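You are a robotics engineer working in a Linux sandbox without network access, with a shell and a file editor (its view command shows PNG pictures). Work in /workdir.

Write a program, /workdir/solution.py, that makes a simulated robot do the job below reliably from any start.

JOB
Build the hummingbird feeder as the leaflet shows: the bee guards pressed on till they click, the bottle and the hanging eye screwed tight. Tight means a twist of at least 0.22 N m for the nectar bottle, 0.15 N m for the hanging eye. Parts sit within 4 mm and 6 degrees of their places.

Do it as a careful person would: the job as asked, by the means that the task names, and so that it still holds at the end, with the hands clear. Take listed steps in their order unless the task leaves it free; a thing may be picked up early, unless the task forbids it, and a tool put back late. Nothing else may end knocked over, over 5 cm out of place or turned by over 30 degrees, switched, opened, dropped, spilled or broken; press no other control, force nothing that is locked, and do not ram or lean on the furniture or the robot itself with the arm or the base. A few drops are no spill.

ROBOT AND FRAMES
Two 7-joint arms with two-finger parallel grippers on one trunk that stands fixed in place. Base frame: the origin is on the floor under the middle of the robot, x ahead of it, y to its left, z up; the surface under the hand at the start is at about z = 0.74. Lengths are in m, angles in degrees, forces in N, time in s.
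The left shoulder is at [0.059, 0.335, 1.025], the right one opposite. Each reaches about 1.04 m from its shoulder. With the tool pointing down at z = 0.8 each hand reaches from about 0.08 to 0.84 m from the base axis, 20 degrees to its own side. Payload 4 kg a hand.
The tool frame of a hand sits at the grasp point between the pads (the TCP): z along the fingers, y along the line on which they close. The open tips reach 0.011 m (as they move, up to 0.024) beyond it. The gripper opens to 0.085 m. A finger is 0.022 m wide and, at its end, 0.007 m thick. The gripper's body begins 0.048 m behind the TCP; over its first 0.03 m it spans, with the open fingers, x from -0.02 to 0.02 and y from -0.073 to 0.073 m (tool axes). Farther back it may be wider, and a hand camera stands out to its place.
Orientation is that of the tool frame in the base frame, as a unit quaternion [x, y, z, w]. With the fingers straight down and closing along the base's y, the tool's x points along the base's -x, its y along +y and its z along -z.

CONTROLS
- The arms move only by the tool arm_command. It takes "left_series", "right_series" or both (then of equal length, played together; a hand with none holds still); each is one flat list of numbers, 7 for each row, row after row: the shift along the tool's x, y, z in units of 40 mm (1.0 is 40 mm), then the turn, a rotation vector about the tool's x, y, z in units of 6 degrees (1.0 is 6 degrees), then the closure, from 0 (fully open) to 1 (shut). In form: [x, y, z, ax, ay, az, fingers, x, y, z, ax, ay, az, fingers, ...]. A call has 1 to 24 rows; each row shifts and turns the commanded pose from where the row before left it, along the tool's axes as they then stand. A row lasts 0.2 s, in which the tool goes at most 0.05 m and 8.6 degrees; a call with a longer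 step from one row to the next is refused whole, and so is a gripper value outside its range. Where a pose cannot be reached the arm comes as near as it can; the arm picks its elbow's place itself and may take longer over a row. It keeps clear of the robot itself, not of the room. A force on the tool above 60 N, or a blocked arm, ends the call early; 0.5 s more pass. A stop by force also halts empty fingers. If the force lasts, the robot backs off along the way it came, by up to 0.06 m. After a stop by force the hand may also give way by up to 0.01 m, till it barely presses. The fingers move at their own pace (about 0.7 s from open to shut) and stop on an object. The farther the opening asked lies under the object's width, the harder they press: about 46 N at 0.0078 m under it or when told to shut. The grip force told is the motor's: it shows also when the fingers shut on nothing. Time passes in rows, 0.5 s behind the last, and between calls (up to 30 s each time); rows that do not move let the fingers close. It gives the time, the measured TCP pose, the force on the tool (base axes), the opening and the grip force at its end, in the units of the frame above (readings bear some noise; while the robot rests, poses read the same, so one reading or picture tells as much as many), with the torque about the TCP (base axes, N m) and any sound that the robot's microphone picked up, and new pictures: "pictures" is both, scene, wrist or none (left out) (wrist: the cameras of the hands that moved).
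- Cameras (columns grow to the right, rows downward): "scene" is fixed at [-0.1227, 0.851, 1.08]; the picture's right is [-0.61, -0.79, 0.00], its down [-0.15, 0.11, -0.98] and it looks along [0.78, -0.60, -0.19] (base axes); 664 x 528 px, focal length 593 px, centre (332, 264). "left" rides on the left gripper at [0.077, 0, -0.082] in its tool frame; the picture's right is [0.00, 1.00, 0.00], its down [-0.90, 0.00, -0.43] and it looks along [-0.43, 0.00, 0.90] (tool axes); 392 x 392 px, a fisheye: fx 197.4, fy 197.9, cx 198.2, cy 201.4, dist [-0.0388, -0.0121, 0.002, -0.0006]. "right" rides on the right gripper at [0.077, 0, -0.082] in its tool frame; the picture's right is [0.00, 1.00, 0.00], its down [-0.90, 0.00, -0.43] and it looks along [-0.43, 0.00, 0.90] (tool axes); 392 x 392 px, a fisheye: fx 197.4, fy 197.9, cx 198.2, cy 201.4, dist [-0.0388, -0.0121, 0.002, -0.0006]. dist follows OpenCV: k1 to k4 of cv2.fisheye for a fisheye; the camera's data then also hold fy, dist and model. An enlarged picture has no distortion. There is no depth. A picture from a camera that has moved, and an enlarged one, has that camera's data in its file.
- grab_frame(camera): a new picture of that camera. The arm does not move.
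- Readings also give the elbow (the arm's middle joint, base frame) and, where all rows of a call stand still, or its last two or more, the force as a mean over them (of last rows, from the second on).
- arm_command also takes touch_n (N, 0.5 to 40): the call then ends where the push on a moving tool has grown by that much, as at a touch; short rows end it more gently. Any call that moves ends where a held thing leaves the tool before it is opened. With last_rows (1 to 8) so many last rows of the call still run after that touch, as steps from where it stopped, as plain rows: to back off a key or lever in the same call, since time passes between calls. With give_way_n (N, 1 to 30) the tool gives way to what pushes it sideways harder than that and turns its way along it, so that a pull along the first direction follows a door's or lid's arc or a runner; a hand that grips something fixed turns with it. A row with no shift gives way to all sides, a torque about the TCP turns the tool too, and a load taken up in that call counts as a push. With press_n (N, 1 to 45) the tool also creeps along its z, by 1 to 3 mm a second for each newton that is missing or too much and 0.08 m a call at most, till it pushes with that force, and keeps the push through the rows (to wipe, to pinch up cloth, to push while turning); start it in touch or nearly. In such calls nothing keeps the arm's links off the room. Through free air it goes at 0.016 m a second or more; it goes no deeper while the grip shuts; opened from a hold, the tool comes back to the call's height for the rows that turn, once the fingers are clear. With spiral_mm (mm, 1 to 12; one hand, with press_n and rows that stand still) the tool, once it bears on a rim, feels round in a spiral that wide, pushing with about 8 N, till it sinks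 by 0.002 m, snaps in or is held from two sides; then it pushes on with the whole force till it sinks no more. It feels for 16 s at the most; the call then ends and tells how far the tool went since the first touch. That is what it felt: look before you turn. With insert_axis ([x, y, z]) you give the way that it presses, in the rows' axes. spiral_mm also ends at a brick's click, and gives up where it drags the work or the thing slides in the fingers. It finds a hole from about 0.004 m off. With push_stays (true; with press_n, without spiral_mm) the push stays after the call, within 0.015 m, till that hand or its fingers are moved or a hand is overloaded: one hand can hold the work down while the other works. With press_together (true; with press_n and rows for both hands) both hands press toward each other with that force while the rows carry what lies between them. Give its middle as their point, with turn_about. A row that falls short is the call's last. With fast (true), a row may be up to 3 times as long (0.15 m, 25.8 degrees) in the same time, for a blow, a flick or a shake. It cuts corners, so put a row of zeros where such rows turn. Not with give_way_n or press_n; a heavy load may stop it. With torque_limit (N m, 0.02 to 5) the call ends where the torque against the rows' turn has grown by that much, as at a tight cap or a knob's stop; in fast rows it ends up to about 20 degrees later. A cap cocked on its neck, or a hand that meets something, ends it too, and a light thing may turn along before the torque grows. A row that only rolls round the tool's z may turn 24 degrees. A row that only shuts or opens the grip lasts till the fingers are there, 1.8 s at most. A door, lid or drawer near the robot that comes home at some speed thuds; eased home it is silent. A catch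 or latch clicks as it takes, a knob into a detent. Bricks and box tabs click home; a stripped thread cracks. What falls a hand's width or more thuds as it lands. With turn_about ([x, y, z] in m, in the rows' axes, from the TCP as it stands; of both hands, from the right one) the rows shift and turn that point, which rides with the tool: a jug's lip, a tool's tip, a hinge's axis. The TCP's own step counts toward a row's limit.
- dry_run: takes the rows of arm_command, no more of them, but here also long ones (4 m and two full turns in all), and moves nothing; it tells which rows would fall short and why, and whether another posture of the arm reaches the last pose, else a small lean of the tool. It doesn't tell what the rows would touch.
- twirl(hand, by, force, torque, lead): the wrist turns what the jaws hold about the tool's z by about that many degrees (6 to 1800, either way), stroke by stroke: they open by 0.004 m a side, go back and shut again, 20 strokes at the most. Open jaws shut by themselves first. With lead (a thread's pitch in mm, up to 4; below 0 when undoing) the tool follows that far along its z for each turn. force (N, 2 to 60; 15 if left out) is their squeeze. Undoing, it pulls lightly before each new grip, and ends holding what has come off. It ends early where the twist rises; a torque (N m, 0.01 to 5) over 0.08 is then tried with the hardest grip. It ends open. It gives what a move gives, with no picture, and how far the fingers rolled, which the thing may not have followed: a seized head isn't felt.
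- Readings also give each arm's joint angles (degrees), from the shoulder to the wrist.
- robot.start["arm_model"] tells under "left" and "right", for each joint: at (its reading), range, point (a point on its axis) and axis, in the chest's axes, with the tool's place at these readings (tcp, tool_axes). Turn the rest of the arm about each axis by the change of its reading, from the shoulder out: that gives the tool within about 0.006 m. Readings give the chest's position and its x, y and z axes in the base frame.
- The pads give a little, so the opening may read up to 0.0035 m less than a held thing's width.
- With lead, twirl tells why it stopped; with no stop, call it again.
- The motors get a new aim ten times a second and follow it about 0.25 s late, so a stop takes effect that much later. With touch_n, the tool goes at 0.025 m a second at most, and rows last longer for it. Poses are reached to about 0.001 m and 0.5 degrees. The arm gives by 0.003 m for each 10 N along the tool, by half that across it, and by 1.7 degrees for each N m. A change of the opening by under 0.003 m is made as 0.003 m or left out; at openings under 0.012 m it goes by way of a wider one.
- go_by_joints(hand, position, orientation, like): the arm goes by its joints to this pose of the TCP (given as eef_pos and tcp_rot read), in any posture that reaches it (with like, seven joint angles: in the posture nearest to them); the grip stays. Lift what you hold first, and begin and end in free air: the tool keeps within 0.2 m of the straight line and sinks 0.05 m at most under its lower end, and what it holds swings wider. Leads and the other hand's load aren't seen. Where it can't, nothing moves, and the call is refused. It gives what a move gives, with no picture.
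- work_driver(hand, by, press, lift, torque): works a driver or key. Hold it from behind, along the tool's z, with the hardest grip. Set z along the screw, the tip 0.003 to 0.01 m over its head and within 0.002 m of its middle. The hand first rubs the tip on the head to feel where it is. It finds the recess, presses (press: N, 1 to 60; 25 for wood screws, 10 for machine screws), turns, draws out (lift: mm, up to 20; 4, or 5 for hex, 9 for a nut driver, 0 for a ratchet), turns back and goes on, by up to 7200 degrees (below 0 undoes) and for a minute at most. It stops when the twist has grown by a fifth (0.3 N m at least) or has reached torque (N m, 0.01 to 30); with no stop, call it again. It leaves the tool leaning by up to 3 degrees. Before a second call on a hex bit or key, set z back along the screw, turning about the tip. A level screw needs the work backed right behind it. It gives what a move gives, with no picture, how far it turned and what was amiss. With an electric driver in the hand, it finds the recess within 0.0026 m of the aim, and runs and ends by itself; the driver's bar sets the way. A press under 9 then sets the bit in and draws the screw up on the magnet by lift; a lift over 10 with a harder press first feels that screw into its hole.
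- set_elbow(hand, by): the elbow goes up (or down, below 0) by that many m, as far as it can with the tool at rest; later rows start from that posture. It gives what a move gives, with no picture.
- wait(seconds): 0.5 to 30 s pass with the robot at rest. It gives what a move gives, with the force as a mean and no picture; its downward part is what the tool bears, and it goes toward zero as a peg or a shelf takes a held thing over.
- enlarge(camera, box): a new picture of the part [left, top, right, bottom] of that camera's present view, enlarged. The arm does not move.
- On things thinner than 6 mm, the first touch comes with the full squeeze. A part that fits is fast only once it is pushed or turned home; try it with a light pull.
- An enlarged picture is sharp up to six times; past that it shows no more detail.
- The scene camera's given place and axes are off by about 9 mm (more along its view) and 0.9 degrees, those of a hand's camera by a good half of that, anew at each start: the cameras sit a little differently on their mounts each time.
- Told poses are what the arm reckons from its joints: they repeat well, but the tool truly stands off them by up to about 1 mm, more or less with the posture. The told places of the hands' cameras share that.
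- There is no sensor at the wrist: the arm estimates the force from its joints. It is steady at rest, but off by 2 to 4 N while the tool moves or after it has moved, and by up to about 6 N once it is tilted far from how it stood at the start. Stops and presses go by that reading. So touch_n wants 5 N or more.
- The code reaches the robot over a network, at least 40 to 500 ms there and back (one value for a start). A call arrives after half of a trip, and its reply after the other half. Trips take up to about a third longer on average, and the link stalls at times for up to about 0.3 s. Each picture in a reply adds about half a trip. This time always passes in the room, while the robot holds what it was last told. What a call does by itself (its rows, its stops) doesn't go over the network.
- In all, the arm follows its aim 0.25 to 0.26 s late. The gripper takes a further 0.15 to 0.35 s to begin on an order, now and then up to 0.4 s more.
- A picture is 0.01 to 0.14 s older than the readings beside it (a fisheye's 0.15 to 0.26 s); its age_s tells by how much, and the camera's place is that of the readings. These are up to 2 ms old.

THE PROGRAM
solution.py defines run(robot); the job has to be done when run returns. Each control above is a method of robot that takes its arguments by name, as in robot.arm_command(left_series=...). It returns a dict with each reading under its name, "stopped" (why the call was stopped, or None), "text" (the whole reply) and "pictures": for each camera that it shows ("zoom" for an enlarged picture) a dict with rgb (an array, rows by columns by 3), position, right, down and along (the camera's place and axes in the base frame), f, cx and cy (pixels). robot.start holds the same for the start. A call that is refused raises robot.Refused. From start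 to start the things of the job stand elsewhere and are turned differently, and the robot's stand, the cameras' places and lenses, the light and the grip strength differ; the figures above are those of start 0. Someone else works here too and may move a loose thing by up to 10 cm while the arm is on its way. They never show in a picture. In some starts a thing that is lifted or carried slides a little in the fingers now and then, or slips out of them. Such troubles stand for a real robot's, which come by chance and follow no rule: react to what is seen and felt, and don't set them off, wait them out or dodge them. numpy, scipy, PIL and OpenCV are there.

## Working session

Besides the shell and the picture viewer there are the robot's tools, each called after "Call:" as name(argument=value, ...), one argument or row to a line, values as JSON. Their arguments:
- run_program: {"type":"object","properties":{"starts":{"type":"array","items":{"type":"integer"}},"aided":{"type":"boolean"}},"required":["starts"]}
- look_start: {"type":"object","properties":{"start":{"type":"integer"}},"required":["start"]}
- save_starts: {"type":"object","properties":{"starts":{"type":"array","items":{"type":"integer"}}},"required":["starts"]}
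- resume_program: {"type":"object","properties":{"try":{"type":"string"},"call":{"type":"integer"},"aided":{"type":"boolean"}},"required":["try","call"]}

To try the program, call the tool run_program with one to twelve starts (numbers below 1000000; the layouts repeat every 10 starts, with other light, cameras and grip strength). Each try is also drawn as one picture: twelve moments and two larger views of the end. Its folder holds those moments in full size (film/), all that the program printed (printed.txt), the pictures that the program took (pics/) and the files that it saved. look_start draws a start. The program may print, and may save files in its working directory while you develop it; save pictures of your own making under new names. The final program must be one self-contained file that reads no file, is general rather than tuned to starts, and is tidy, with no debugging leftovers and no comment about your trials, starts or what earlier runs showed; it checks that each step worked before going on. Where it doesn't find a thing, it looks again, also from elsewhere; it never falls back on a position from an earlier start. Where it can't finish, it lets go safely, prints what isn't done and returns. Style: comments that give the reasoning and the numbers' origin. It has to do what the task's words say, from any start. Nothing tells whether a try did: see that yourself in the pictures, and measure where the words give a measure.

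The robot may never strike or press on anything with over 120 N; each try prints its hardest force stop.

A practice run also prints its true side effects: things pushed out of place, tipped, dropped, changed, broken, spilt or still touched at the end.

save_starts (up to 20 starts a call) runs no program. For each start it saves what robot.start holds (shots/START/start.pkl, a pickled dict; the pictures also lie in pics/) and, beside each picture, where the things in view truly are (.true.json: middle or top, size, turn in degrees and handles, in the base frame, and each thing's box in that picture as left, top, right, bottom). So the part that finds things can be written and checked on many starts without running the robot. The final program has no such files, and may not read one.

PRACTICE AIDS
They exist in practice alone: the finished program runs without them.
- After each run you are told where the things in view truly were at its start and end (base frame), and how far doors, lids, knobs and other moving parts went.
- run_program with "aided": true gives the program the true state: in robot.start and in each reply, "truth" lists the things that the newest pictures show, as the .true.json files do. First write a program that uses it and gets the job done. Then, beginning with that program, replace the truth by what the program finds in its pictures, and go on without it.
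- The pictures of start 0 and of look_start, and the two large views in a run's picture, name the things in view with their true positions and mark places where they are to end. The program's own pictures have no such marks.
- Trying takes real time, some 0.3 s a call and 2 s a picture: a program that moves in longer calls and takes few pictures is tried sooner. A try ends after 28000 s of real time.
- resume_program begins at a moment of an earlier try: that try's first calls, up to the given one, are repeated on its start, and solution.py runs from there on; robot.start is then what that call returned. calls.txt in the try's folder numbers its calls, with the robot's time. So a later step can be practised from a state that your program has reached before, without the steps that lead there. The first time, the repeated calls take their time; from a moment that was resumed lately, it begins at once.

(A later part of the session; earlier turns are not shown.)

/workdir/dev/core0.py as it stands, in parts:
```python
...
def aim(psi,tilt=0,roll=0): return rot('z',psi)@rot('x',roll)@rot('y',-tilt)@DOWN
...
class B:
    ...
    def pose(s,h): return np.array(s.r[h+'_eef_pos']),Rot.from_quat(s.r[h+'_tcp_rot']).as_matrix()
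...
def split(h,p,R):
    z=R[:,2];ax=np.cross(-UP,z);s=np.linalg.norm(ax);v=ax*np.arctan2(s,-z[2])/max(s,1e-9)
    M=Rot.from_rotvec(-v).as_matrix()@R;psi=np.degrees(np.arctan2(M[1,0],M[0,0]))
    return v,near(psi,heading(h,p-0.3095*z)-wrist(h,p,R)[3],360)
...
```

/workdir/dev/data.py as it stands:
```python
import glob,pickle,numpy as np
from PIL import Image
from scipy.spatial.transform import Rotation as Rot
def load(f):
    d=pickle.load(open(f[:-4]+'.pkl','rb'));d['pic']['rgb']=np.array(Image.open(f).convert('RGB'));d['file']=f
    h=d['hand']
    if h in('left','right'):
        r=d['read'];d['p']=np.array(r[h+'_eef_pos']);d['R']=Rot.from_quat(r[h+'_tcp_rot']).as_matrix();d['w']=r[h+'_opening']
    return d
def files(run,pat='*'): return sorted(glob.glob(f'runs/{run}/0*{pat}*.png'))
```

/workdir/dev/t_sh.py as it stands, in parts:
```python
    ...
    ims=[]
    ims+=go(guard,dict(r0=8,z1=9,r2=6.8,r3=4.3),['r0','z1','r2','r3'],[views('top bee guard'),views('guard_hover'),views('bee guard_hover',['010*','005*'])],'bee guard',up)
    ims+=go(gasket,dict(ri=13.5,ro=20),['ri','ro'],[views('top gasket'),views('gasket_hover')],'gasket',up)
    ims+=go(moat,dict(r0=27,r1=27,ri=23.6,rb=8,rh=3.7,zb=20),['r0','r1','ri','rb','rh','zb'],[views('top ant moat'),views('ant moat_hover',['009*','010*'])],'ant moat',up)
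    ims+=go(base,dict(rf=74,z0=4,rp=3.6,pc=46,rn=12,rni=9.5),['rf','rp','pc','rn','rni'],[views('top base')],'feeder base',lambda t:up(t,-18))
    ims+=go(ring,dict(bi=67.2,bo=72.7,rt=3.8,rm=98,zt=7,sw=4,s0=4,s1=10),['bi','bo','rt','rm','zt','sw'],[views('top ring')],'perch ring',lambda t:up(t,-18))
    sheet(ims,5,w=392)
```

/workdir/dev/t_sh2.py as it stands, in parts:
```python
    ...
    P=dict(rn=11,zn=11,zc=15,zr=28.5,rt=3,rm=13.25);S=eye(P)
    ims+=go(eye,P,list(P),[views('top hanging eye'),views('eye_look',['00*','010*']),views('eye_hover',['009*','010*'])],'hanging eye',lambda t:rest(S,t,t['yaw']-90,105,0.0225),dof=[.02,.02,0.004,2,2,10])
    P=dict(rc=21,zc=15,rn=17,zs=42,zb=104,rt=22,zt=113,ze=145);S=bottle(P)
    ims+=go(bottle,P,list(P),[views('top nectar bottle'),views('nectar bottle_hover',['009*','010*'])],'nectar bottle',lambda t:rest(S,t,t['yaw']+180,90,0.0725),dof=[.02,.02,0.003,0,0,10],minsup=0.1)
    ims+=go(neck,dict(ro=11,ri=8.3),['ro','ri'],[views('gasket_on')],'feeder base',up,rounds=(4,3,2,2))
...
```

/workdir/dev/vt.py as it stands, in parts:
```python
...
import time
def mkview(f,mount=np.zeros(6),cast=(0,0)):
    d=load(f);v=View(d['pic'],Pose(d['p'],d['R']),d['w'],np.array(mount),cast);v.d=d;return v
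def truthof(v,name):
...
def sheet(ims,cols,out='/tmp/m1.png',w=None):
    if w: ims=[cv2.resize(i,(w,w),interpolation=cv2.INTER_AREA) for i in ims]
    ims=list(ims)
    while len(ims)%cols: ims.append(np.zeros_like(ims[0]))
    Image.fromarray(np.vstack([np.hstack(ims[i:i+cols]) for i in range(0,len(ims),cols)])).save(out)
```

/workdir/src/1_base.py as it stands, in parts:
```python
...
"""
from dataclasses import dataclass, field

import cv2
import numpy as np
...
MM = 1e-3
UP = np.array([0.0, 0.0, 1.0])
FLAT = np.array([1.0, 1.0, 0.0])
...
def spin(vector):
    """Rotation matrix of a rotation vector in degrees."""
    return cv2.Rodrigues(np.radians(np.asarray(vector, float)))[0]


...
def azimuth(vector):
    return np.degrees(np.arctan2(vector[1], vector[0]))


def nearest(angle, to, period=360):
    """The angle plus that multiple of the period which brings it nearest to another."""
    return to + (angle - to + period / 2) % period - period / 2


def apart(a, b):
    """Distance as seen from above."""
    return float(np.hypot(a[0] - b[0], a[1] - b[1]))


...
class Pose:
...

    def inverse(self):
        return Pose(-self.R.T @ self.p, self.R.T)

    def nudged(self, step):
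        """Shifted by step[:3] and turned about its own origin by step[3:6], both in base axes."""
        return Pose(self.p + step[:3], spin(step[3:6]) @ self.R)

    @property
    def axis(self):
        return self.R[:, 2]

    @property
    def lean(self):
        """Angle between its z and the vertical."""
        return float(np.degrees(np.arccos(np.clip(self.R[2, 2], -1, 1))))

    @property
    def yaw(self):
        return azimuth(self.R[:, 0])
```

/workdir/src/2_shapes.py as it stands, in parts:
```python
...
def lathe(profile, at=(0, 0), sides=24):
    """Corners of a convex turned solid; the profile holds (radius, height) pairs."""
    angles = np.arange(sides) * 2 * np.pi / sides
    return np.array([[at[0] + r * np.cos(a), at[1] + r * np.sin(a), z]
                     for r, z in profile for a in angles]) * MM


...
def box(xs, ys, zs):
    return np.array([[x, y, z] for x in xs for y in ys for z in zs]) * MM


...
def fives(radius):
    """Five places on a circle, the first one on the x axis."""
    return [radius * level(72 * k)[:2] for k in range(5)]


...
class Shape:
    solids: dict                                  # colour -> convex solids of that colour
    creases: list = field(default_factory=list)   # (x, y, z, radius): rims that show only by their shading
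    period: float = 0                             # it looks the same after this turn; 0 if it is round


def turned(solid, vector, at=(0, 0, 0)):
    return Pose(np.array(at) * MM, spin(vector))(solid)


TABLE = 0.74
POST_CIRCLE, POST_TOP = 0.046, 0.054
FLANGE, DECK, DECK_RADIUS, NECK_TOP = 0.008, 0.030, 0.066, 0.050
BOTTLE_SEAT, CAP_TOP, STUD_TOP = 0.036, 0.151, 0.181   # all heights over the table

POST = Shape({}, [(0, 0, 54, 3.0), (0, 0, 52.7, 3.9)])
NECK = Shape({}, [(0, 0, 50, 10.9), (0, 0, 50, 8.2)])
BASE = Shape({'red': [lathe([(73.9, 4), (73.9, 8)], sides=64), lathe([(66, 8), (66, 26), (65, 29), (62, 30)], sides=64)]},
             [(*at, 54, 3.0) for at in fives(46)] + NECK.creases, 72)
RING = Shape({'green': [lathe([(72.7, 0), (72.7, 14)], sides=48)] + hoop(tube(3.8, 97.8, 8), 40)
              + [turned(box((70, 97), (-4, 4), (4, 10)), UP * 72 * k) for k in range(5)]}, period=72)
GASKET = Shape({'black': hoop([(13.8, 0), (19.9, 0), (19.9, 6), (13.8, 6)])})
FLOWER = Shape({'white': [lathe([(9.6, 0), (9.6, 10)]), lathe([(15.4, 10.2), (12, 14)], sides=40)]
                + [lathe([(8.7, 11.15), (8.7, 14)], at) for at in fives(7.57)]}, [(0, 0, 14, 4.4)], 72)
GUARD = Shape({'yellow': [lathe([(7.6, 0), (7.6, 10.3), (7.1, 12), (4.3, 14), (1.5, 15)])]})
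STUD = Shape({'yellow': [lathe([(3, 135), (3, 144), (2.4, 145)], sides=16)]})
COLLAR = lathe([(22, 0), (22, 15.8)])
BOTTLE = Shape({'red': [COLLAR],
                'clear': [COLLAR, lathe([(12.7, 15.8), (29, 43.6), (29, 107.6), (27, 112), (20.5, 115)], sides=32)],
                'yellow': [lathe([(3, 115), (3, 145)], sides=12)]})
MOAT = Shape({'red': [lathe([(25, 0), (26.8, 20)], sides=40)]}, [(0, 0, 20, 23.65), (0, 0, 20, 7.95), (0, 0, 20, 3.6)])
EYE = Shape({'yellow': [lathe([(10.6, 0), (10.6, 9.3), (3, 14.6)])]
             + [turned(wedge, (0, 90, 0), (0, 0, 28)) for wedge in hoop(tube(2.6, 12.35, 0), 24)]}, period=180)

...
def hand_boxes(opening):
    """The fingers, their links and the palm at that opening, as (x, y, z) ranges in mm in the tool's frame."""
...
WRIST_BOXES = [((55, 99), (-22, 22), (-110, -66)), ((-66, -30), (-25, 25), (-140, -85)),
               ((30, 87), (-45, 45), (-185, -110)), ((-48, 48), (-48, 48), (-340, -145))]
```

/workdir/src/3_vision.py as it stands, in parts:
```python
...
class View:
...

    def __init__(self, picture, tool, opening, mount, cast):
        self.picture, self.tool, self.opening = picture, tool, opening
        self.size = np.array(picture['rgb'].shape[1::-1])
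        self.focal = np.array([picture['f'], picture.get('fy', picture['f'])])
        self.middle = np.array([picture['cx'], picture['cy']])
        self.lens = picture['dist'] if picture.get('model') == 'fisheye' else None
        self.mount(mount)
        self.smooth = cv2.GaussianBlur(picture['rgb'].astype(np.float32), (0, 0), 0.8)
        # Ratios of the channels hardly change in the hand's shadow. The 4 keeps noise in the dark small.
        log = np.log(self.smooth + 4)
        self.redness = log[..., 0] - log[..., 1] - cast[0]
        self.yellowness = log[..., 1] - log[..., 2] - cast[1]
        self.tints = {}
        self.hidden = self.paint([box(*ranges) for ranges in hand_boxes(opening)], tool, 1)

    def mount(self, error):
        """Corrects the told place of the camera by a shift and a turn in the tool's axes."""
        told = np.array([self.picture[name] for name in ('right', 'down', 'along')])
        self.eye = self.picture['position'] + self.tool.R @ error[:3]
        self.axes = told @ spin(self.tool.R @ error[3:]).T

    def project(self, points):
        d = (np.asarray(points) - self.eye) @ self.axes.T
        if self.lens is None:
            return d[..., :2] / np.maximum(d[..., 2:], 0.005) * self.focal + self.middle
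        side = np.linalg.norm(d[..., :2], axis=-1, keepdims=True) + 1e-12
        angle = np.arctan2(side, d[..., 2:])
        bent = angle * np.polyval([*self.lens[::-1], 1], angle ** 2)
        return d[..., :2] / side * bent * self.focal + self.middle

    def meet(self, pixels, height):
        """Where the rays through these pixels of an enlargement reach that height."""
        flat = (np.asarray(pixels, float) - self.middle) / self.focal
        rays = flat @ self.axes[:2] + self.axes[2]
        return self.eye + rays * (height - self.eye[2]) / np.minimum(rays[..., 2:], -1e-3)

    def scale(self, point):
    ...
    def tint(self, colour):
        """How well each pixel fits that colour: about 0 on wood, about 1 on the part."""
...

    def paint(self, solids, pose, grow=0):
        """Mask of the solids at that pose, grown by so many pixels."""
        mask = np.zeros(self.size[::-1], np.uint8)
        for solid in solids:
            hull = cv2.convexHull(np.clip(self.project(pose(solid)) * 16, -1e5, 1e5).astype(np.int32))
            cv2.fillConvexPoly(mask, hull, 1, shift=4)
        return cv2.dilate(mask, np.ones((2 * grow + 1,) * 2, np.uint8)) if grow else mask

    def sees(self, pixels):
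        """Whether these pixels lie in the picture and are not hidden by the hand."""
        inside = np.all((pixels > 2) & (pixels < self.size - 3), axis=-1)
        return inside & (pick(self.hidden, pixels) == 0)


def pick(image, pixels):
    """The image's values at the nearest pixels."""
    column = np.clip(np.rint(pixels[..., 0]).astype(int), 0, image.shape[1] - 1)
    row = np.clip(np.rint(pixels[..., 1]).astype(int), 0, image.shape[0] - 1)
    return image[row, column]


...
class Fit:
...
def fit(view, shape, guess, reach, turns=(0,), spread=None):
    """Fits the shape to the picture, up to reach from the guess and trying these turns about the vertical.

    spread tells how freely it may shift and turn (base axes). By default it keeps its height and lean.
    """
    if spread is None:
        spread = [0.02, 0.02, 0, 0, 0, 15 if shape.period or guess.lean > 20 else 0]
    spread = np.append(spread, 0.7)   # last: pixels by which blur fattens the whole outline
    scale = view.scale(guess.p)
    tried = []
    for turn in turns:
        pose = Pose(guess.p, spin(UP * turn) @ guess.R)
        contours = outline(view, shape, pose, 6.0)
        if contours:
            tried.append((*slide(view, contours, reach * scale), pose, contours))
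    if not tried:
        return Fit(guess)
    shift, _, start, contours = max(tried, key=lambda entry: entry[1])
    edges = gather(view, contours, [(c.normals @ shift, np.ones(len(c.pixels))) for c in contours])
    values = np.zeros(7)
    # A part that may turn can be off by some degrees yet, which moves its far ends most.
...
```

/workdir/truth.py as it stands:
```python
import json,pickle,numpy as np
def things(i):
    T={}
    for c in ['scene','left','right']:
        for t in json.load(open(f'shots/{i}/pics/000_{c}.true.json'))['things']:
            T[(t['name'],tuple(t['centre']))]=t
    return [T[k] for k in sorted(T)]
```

```bash
cd /workdir; python3 - <<'E'
s=open('src/1_base.py').read()
s=s.replace('''from dataclasses import dataclass, field
''','''from dataclasses import dataclass, field
from functools import cached_property, lru_cache
''')
s=s.replace('''def apart(a, b):''','''def aim(side, tilt=0):
    """Tool axes with the camera towards the azimuth side and the fingers tilted that way from straight down."""
    return spin(UP * side) @ spin((0, -tilt, 0)) @ np.diag([1.0, -1.0, -1.0])


def swing(start, end):
    """The smallest rotation that takes one direction into another, as a rotation vector."""
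    pivot = np.cross(start, end)
    sine = np.linalg.norm(pivot)
    return pivot * np.degrees(np.arctan2(sine, start @ end)) / max(sine, 1e-9)


def apart(a, b):''')
s=s.replace('''    @property
    def axis(self):''','''    def turned(self, vector, about):
        """Turned by that rotation vector about a point, both in the base frame."""
        return Pose(about + spin(vector) @ (self.p - about), spin(vector) @ self.R)

    @property
    def axis(self):''')
open('src/1_base.py','w').write(s.rstrip()+'\n\n\n')

s=open('src/2_shapes.py').read()
s=s.replace('''    period: float = 0                             # it looks the same after this turn; 0 if it is round
''','''    period: float = 0                             # it looks the same after this turn; 0 if it is round

    @cached_property
    def pieces(self):
        return [solid for solids in self.solids.values() for solid in solids]

    @cached_property
    def corners(self):
        return np.vstack(self.pieces)

    @cached_property
    def middle(self):
        return UP * self.corners[:, 2].max() / 2 if self.solids else UP * self.creases[0][2] * MM

    @cached_property
    def radius(self):
        return float(np.linalg.norm(self.corners - self.middle, axis=1).max())

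    def resting(self, middle, floor, lean=0, yaw=0):
        """Its pose on a floor of that height, with its middle over that point and its axis leaning towards the yaw."""
        R = spin(UP * yaw) @ spin((0, lean, 0))
        return Pose((middle - R @ self.middle) * FLAT + UP * (floor - (self.corners @ R[2]).min()), R)
''')
s=s.replace("def turned(solid, vector, at=(0, 0, 0)):","def moved(solid, vector, at=(0, 0, 0)):").replace("[turned(box","[moved(box").replace("[turned(wedge","[moved(wedge")
s=s.replace('''BASE = Shape({'red': [lathe([(73.9, 4), (73.9, 8)], sides=64), lathe([(66, 8), (66, 26), (65, 29), (62, 30)], sides=64)]},
             [(*at, 54, 3.0) for at in fives(46)] + NECK.creases, 72)''','''BASE = Shape({'red': [lathe([(72, 0), (73.9, 4), (73.9, 8)], sides=64), lathe([(13, 30), (13, 50)]),
                      lathe([(66, 8), (66, 26), (65, 29), (62, 30)], sides=64)]
              + [lathe([(4, 30), (4, 54)], at, 12) for at in fives(46)]},
             [(*at, 54, 3.0) for at in fives(46)] + NECK.creases, 72)''')
s=s.rstrip()+'''


@lru_cache
def hand_points(opening_mm):
    """Points about 8 mm apart on the surface of the hand and wrist, in the tool's frame."""
    clouds = []
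    for ranges in hand_boxes(opening_mm * MM) + WRIST_BOXES:
        grid = np.stack(np.meshgrid(*[np.linspace(a, b, 2 + int((b - a) / 9)) for a, b in ranges]), -1).reshape(-1, 3)
        clouds.append(grid[np.any((grid == grid.min(axis=0)) | (grid == grid.max(axis=0)), axis=1)])
    return np.vstack(clouds) * MM


'''
open('src/2_shapes.py','w').write(s)

s=open('src/3_vision.py').read()
s=s.replace("def __init__(self, picture, tool, opening, mount, cast):","def __init__(self, picture, tool, opening, mount):")
s=s.replace(" - cast[0]","").replace(" - cast[1]","")
s=s.replace('''        self.hidden = self.paint([box(*ranges) for ranges in hand_boxes(opening)], tool, 1)
''','')
s=s.replace('''        self.axes = told @ spin(self.tool.R @ error[3:]).T
''','''        self.axes = told @ spin(self.tool.R @ error[3:]).T

    @cached_property
    def hidden(self):
        """Mask of what the hand covers, and of the dark corners round a fisheye picture."""
        mask = self.paint([box(*ranges) for ranges in hand_boxes(self.opening)], self.tool, 1)
        if self.lens is not None:
            columns, rows = np.meshgrid(*map(np.arange, self.size))
            mask[np.hypot(columns - self.middle[0], rows - self.middle[1]) > 1.03 * self.focal[0]] = 1
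        return mask
''')
s=s.replace('''        """Where the rays through these pixels of an enlargement reach that height."""
        flat = (np.asarray(pixels, float) - self.middle) / self.focal
        rays = flat @ self.axes[:2] + self.axes[2]
        return self.eye + rays * (height - self.eye[2]) / np.minimum(rays[..., 2:], -1e-3)
''','''        """Where the ray through that pixel reaches that height."""
        flat = (np.asarray(pixel, float) - self.middle) / self.focal
        if self.lens is not None:
            flat = cv2.fisheye.undistortPoints(flat.reshape(1, 1, 2), np.eye(3), np.array(self.lens))[0, 0]
        ray = flat @ self.axes[:2] + self.axes[2]
        return self.eye + ray * (height - self.eye[2]) / min(ray[2], -1e-3)
''').replace("def meet(self, pixels, height)","def meet(self, pixel, height)")
s=s.replace('''    def paint(self, solids, pose, grow=0):''','''    def patches(self, colour):
        """Masks of the connected patches that are clearly of that colour."""
        a, b = self.redness, self.yellowness
        mask = {
            'red': lambda: self.tint('red') > 0.7,
            'yellow': lambda: self.tint('yellow') > 0.5,
            'green': lambda: a < -0.16,
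            'white': lambda: (self.tint('white') > 0.85) & (a < 0.15) & (self.smooth[..., 0] > 60),
            'black': lambda: (self.tint('black') > 0.6) & (np.abs(a) < 0.25) & (b < 0.36),
            'clear': lambda: (b < 0.3) & (a > 0.14) & (a < 0.7),
        }[colour]() & (self.hidden == 0)
        mask = mask.astype(np.uint8)
        if colour == 'clear':   # the blurred rim of every red thing has this colour too
            mask = cv2.morphologyEx(mask, cv2.MORPH_OPEN, np.ones((4, 4), np.uint8))
        count, labels, stats, _ = cv2.connectedComponentsWithStats(cv2.dilate(mask, np.ones((3, 3), np.uint8)))
        return [(labels == k) & (mask > 0) for k in range(1, count) if stats[k, cv2.CC_STAT_AREA] >= 45]

    def paint(self, solids, pose, grow=0):''')
s=s.replace('''    def sees(self, pixels):''','''    def hide(self, shape, pose):
        """Leaves a part in the fingers out of all later searches in this picture."""
        own = np.any([self.tint(colour) > 0.3 for colour in shape.solids], axis=0)
        self.hidden |= cv2.dilate(self.paint(shape.pieces, pose, 3) & own, np.ones((5, 5), np.uint8))

    def sees(self, pixels):''')
s=s.replace('''        pose = Pose(guess.p, spin(UP * turn) @ guess.R)
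''','''        pose = guess.turned(UP * turn, guess(shape.middle))
''').replace("    scale = view.scale(guess.p)\n","    scale = view.scale(guess(shape.middle))\n")
open('src/3_vision.py','w').write(s.rstrip()+'\n\n\n')
E
cat > src/4_room.py <<'E'
# ------------------------------------------------------ parts on the table

@dataclass(frozen=True)
class Grip:
    """One way to hold a part, in mm."""
    at: float           # height on the part's axis at which the pads bear
    depth: float        # how far under that point their lowest corner goes
    width: float        # the opening on the part
    wide: float         # the opening that goes round it
    tight: float        # the opening asked to hold it
    aside: float = 0    # a ring is taken by its wall, this far from its axis
    first: float = 0    # the camera stands at this angle to the part's x ...
    step: float = 15    # ... plus a multiple of this
    tilts: tuple = (28, 36, 20, 10, 0)   # best first: at 28 the camera looks straight down on the part's place


@dataclass(eq=False)
class Kind:
    name: str
    shape: Shape
    colour: str         # the patch of colour by which it is found
    count: int
    leans: tuple        # the leans at which it comes to rest, the likeliest first
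    upright: Grip = None
    lying: Grip = None


# Hollow plastic and rubber are squeezed by 2 to 3 mm, solid parts as hard as the hand can.
BASE_KIND = Kind('feeder base', BASE, 'red', 1, (0,), Grip(45, 6, 26, 40, 0, tilts=(10, 20, 0, 28)))
RING_KIND = Kind('perch ring', RING, 'green', 1, (0,), Grip(8, 5, 7.6, 22, 0, 97.8, 18, 36, (0, 10, 20, 28)))
GASKET_KIND = Kind('gasket', GASKET, 'black', 1, (0,), Grip(4.5, 3.3, 11.6, 20, 8, 13.9, tilts=(0, 10, 20)))
FLOWER_KIND = Kind('flower', FLOWER, 'white', 5, (0, 180, 60), Grip(12, 8, 31, 45, 28, 0, 18, 36),
                   Grip(12, 8, 31, 45, 28))
GUARD_KIND = Kind('bee guard', GUARD, 'yellow', 5, (0, 90, 155), Grip(9, 6.3, 15.2, 30, 0), Grip(11, 6.5, 15.2, 30, 0))
BOTTLE_KIND = Kind('nectar bottle', BOTTLE, 'clear', 1, (90, 0), Grip(100, 10, 58, 78, 0, tilts=(0,)),
                   Grip(80, 17, 58, 80, 0))
MOAT_KIND = Kind('ant moat', MOAT, 'red', 1, (0, 180, 85), Grip(15, 10, 53, 70, 50), Grip(13, 10, 53, 70, 50))
EYE_KIND = Kind('hanging eye', EYE, 'yellow', 1, (105, 0), Grip(28, 10, 5.2, 24, 0, 0, 90, 180, (0,)),
                Grip(28, 4.8, 29.9, 48, 26))
KINDS = [BOTTLE_KIND, BASE_KIND, RING_KIND, MOAT_KIND, EYE_KIND, GUARD_KIND, FLOWER_KIND, GASKET_KIND]


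@dataclass(eq=False)
class Part:
    kind: Kind
    pose: Pose
    sharpness: float = 0   # pixels per metre in the picture that gave its pose
    seat: Pose = None      # its pose on the base, once it is mounted

    @property
    def middle(self):
        return self.pose(self.kind.shape.middle)

    @property
    def points(self):
        return self.pose(self.kind.shape.corners)


def identify(view, kind, pixel, floor, reach):
    """Fits that kind of part round that pixel, in whichever of its resting poses suits best."""
    shape, best = kind.shape, Fit(None)
    for lean in kind.leans:
        middle = view.meet(pixel, shape.resting(UP, floor, lean)(shape.middle)[2])
        if lean % 180:
            turns = np.arange(0, 360, 15)
        else:
            turns = np.arange(-0.5, 0.5, 1 / 12) * shape.period if shape.period else (0,)
        found = fit(view, shape, shape.resting(middle, floor, lean), reach, turns)
        if found.support > best.support + 0.08:   # an unlikelier pose has to be clearly better
            best = found
        if best.support > 0.75:
            break
    return best


class Room:
    """The table as the cameras saw it: its top, the leaflet and the parts."""
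    CELL, CORNER, CELLS = 0.0025, np.array([0.25, -0.7]), np.array([380, 660])

    def __init__(self):
        self.parts = []
        self.wood = np.zeros(self.CELLS // 4, bool)
        self.paper = np.zeros(self.CELLS // 4, bool)
        self.top = np.zeros(self.CELLS, np.uint8)
        self.fixed = np.full(self.CELLS, TABLE, np.float32)

    def loose(self, kind=None):
        return [part for part in self.parts if part.seat is None and kind in (None, part.kind)]

    def one(self, kind):
        return next((part for part in self.parts if part.kind is kind), None)

    def cells(self, points):
        index = np.clip(((points[..., :2] - self.CORNER) / self.CELL).astype(int), 0, self.CELLS - 1)
        return index[..., 0], index[..., 1]

    def grid(self, every):
        """The middles of squares that many cells wide, on the table."""
        xs, ys = (self.CORNER[k] + self.CELL * every * (np.arange(self.CELLS[k] // every) + 0.5) for k in (0, 1))
        return np.stack(np.meshgrid(xs, ys, [TABLE], indexing='ij'), axis=-1)[:, :, 0]

    def chart(self, view):
        """Adds a view from high up to the map of the table top and the leaflet."""
        pixels = view.project(self.grid(4))
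        seen = view.sees(pixels)
        self.wood |= seen & (pick(view.tint('wood'), pixels) > 0.5)
        self.paper |= seen & (pick(view.tint('white'), pixels) > 0.7) & (pick(view.smooth[..., 1], pixels) > 100)
        solid = cv2.morphologyEx(self.wood.astype(np.uint8), cv2.MORPH_OPEN, np.ones((3, 3), np.uint8))
        top = np.zeros_like(solid)
        if solid.any():
            cv2.fillConvexPoly(top, cv2.convexHull(cv2.findNonZero(solid)), 1)
        # The leaflet is the one white thing wider than 9 cm. It stands 0.26 m high and leans back at 60 to 65 degrees.
        paper = cv2.morphologyEx((self.paper & ~self.wood).astype(np.uint8), cv2.MORPH_CLOSE, np.ones((3, 3), np.uint8))
        paper = np.maximum.accumulate(cv2.morphologyEx(paper & top, cv2.MORPH_OPEN, np.ones((3, 9), np.uint8)), axis=0)
        height = np.minimum(2.2 * 4 * self.CELL * np.cumsum(paper, axis=0), 0.28)
        self.fixed = (TABLE + np.kron(height, np.ones((4, 4)))).astype(np.float32)
        self.top = np.kron(top, np.ones((4, 4), np.uint8))

    def relief(self, margin, parts):
        """Height of the leaflet and of these parts over each cell, spread sideways by the margin."""
        heights = self.fixed.copy()
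        solids = [part.pose(solid) for part in parts for solid in part.kind.shape.pieces]
        for solid in sorted(solids, key=lambda corners: corners[:, 2].max()):
            hull = cv2.convexHull(((solid[:, 1::-1] - self.CORNER[::-1]) / self.CELL * 8 - 4).astype(np.int32))
            cv2.fillConvexPoly(heights, hull, float(solid[:, 2].max()), shift=3)
        width = 2 * int(round(margin / self.CELL)) + 1
        return cv2.dilate(heights, cv2.getStructuringElement(cv2.MORPH_ELLIPSE, (width, width)))

    def headroom(self, relief, points):
        """How far the points stay above the relief."""
        return float((points[:, 2] - relief[self.cells(points)]).min())

    def others(self, *parts):
        return [part for part in self.parts if part not in parts]

    def move_base(self, pose):
        self.one(BASE_KIND).pose = pose
        for part in self.parts:
            if part.seat is not None:
                part.pose = pose @ part.seat

    def notice(self, view, held=None):
        """Brings the list of loose parts up to date from that view."""
        wood = view.tint('wood') > 0.5
        for part in self.loose():
            pixels = view.project(part.points)
            if part is not held and view.scale(part.middle) > 450 and view.sees(pixels).all():
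                place = view.paint(part.kind.shape.pieces, part.pose) > 0
                if part.kind is not RING_KIND and wood[place].mean() > 0.88:
                    self.parts.remove(part)   # bare wood where it was
        for colour in dict.fromkeys(kind.colour for kind in KINDS):
            for patch in view.patches(colour):
                if not self.explains(view, patch, colour, held):
                    self.add(self.recognise(view, patch, colour, wood), held)

    def explains(self, view, patch, colour, held):
        """Whether a known part covers the patch, and another look at it would tell nothing new."""
        pixel = np.argwhere(patch).mean(axis=0)[::-1]
        for part in self.parts:
            scale, shape = view.scale(part.middle), part.kind.shape
            if np.linalg.norm(view.project(part.middle) - pixel) > 1.5 * shape.radius * scale:
                continue
            sharper = part.kind.colour == colour and part.seat is None and scale > 1.4 * part.sharpness
            if (part is held or not sharper) and (colour in shape.solids or part.kind is BOTTLE_KIND):
                if view.paint(shape.pieces, part.pose, 1 + int(3 * MM * scale))[patch].mean() > 0.85:
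                    return True
        return False

    def recognise(self, view, patch, colour, wood):
        """The part that shows as that patch, if any."""
        hull = cv2.convexHull(cv2.findNonZero(patch.astype(np.uint8)))
        filled = cv2.fillConvexPoly(np.zeros(patch.shape, np.uint8), hull, 1)
        pixel = np.argwhere(filled).mean(axis=0)[::-1]
        base, floor = self.one(BASE_KIND), TABLE
        if base and colour in ('white', 'yellow', 'black'):
            if apart(view.meet(pixel, TABLE + DECK + 0.006), base.pose.p) < DECK_RADIUS:
                floor += DECK
        place = view.meet(pixel, floor + 0.01)
        scale = view.scale(place)
        # Wood round the patch tells a part from its picture on the leaflet and from things on the floor.
        border = (cv2.dilate(filled, np.ones((11, 11), np.uint8)) > filled) & (view.hidden == 0)
        if floor == TABLE and (not border.any() or wood[border].mean() < 0.25 or self.fixed[self.cells(place)] > 0.8):
            return None
        best, best_score = None, 0.33
        for kind in KINDS:
            # Under 14 pixels across, a guard cannot be told from the eye's nut.
            if kind.colour != colour or 2 * kind.shape.radius * scale < 14 or scale < 280:
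                continue
            nominal = view.paint(kind.shape.pieces, kind.shape.resting(place, floor, kind.leans[0])).sum()
            if not 0.4 < filled.sum() / max(nominal, 1) < 2.6:
                continue
            found = identify(view, kind, pixel, floor, 0.3 * kind.shape.radius + 0.002)
            if found.pose and view.sees(view.project(found.pose(kind.shape.corners))).mean() > 0.7:
                score = found.support * view.paint(kind.shape.pieces, found.pose, 1)[patch].mean() ** 2
                if score > best_score:
                    best, best_score = Part(kind, found.pose, scale), score
        return best

    def add(self, new, held):
        """Enters a sighting, as the part that was known at that place if there is one."""
        if new is None:
            return
        for part in self.parts:
            here = apart(part.middle, new.middle) < 0.015 and abs(part.middle[2] - new.middle[2]) < 0.02
            if part.kind is new.kind and (here or new.kind.count == 1):
                better = new.sharpness > 0.7 * part.sharpness or apart(part.middle, new.middle) > 0.008
                if better and part.seat is None and part is not held:
                    part.pose, part.sharpness = new.pose, new.sharpness
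                return
        self.parts.append(new)


E
python3 - <<'E'
s=open('/workdir/dev/vt.py').read()
s=s.replace("[123]_*","[1234]_*").replace("def mkview(f,mount=np.zeros(6),cast=(0,0)):","def mkview(f,mount=np.zeros(6)):").replace("np.array(mount),cast)","np.array(mount))")
open('/workdir/dev/vt.py','w').write(s)
E
cat > dev/t_det.py <<'E'
import sys;sys.path.insert(0,'/workdir/dev')
from vt import *
import truth
M=pickle.load(open('dev/mounts2.pkl','rb'));ims=[]
NAME={'flower':'feeder flower'}
for s in map(int,sys.argv[1:]):
    R=Room();t0=time.process_time();V=[]
    for f in files(f'011_start{s}','sv_'):
        h=load(f)['hand'];V.append(mkview(f,M.get((s,h),np.zeros(6))))
    for v in V: R.chart(v)
    t1=time.process_time()
    for v in sorted(V,key=lambda v:v.lens is not None): R.notice(v)
    T=truth.things(s%10);out=[]
    for p in R.parts:
        n=NAME.get(p.kind.name,p.kind.name);t=min([t for t in T if t['name']==n],key=lambda t:apart(t['centre'],p.middle));e=apart(t['centre'],p.middle)*1e3
        dy=''
        if p.pose.lean>20: dy='/%.0f,%.0f'%(p.pose.lean,nearest(azimuth(p.pose.axis)-t['yaw']-(180 if n=='nectar bottle' else -90),0))
        elif p.kind.shape.period: dy='/%.0f'%nearest(p.pose.yaw-t['yaw']+18,0,72)
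        out.append(f"{n.split()[-1][:3]}{e:.0f}{dy}")
    print(s,len(R.parts),[h for h in('left','right') if (s,h) in M],'%.1f %.1f'%(t1-t0,time.process_time()-t1),' '.join(sorted(out)))
    H=R.relief(0.005,R.parts);im=cv2.applyColorMap(np.clip(np.sqrt((H-TABLE+1e-6)/0.3)*255,0,255).astype(np.uint8),cv2.COLORMAP_JET)[::-1,::-1,::-1].copy();im[R.top[::-1,::-1]==0]//=3;ims.append(im)
sheet(ims,3)
E
PYTHONPATH=/workdir python3 dev/t_det.py 40 41 42 43 44 45 46 47 48 49
```

```text
Traceback (most recent call last):
  File "/workdir/dev/t_det.py", line 2, in <module>
    from vt import *
  File "/workdir/dev/vt.py", line 3, in <module>
    exec(''.join(open(f).read() for f in sorted(glob.glob('/workdir/src/[1234]_*.py'))))
    ~~~~^^^^^^^^^^^^^^^^^^^^^^^^^^^^^^^^^^^^^^^^^^^^^^^^^^^^^^^^^^^^^^^^^^^^^^^^^^^^^^^^
  File "<string>", line 11, in <module>
ModuleNotFoundError: No module named 'cv2'
```

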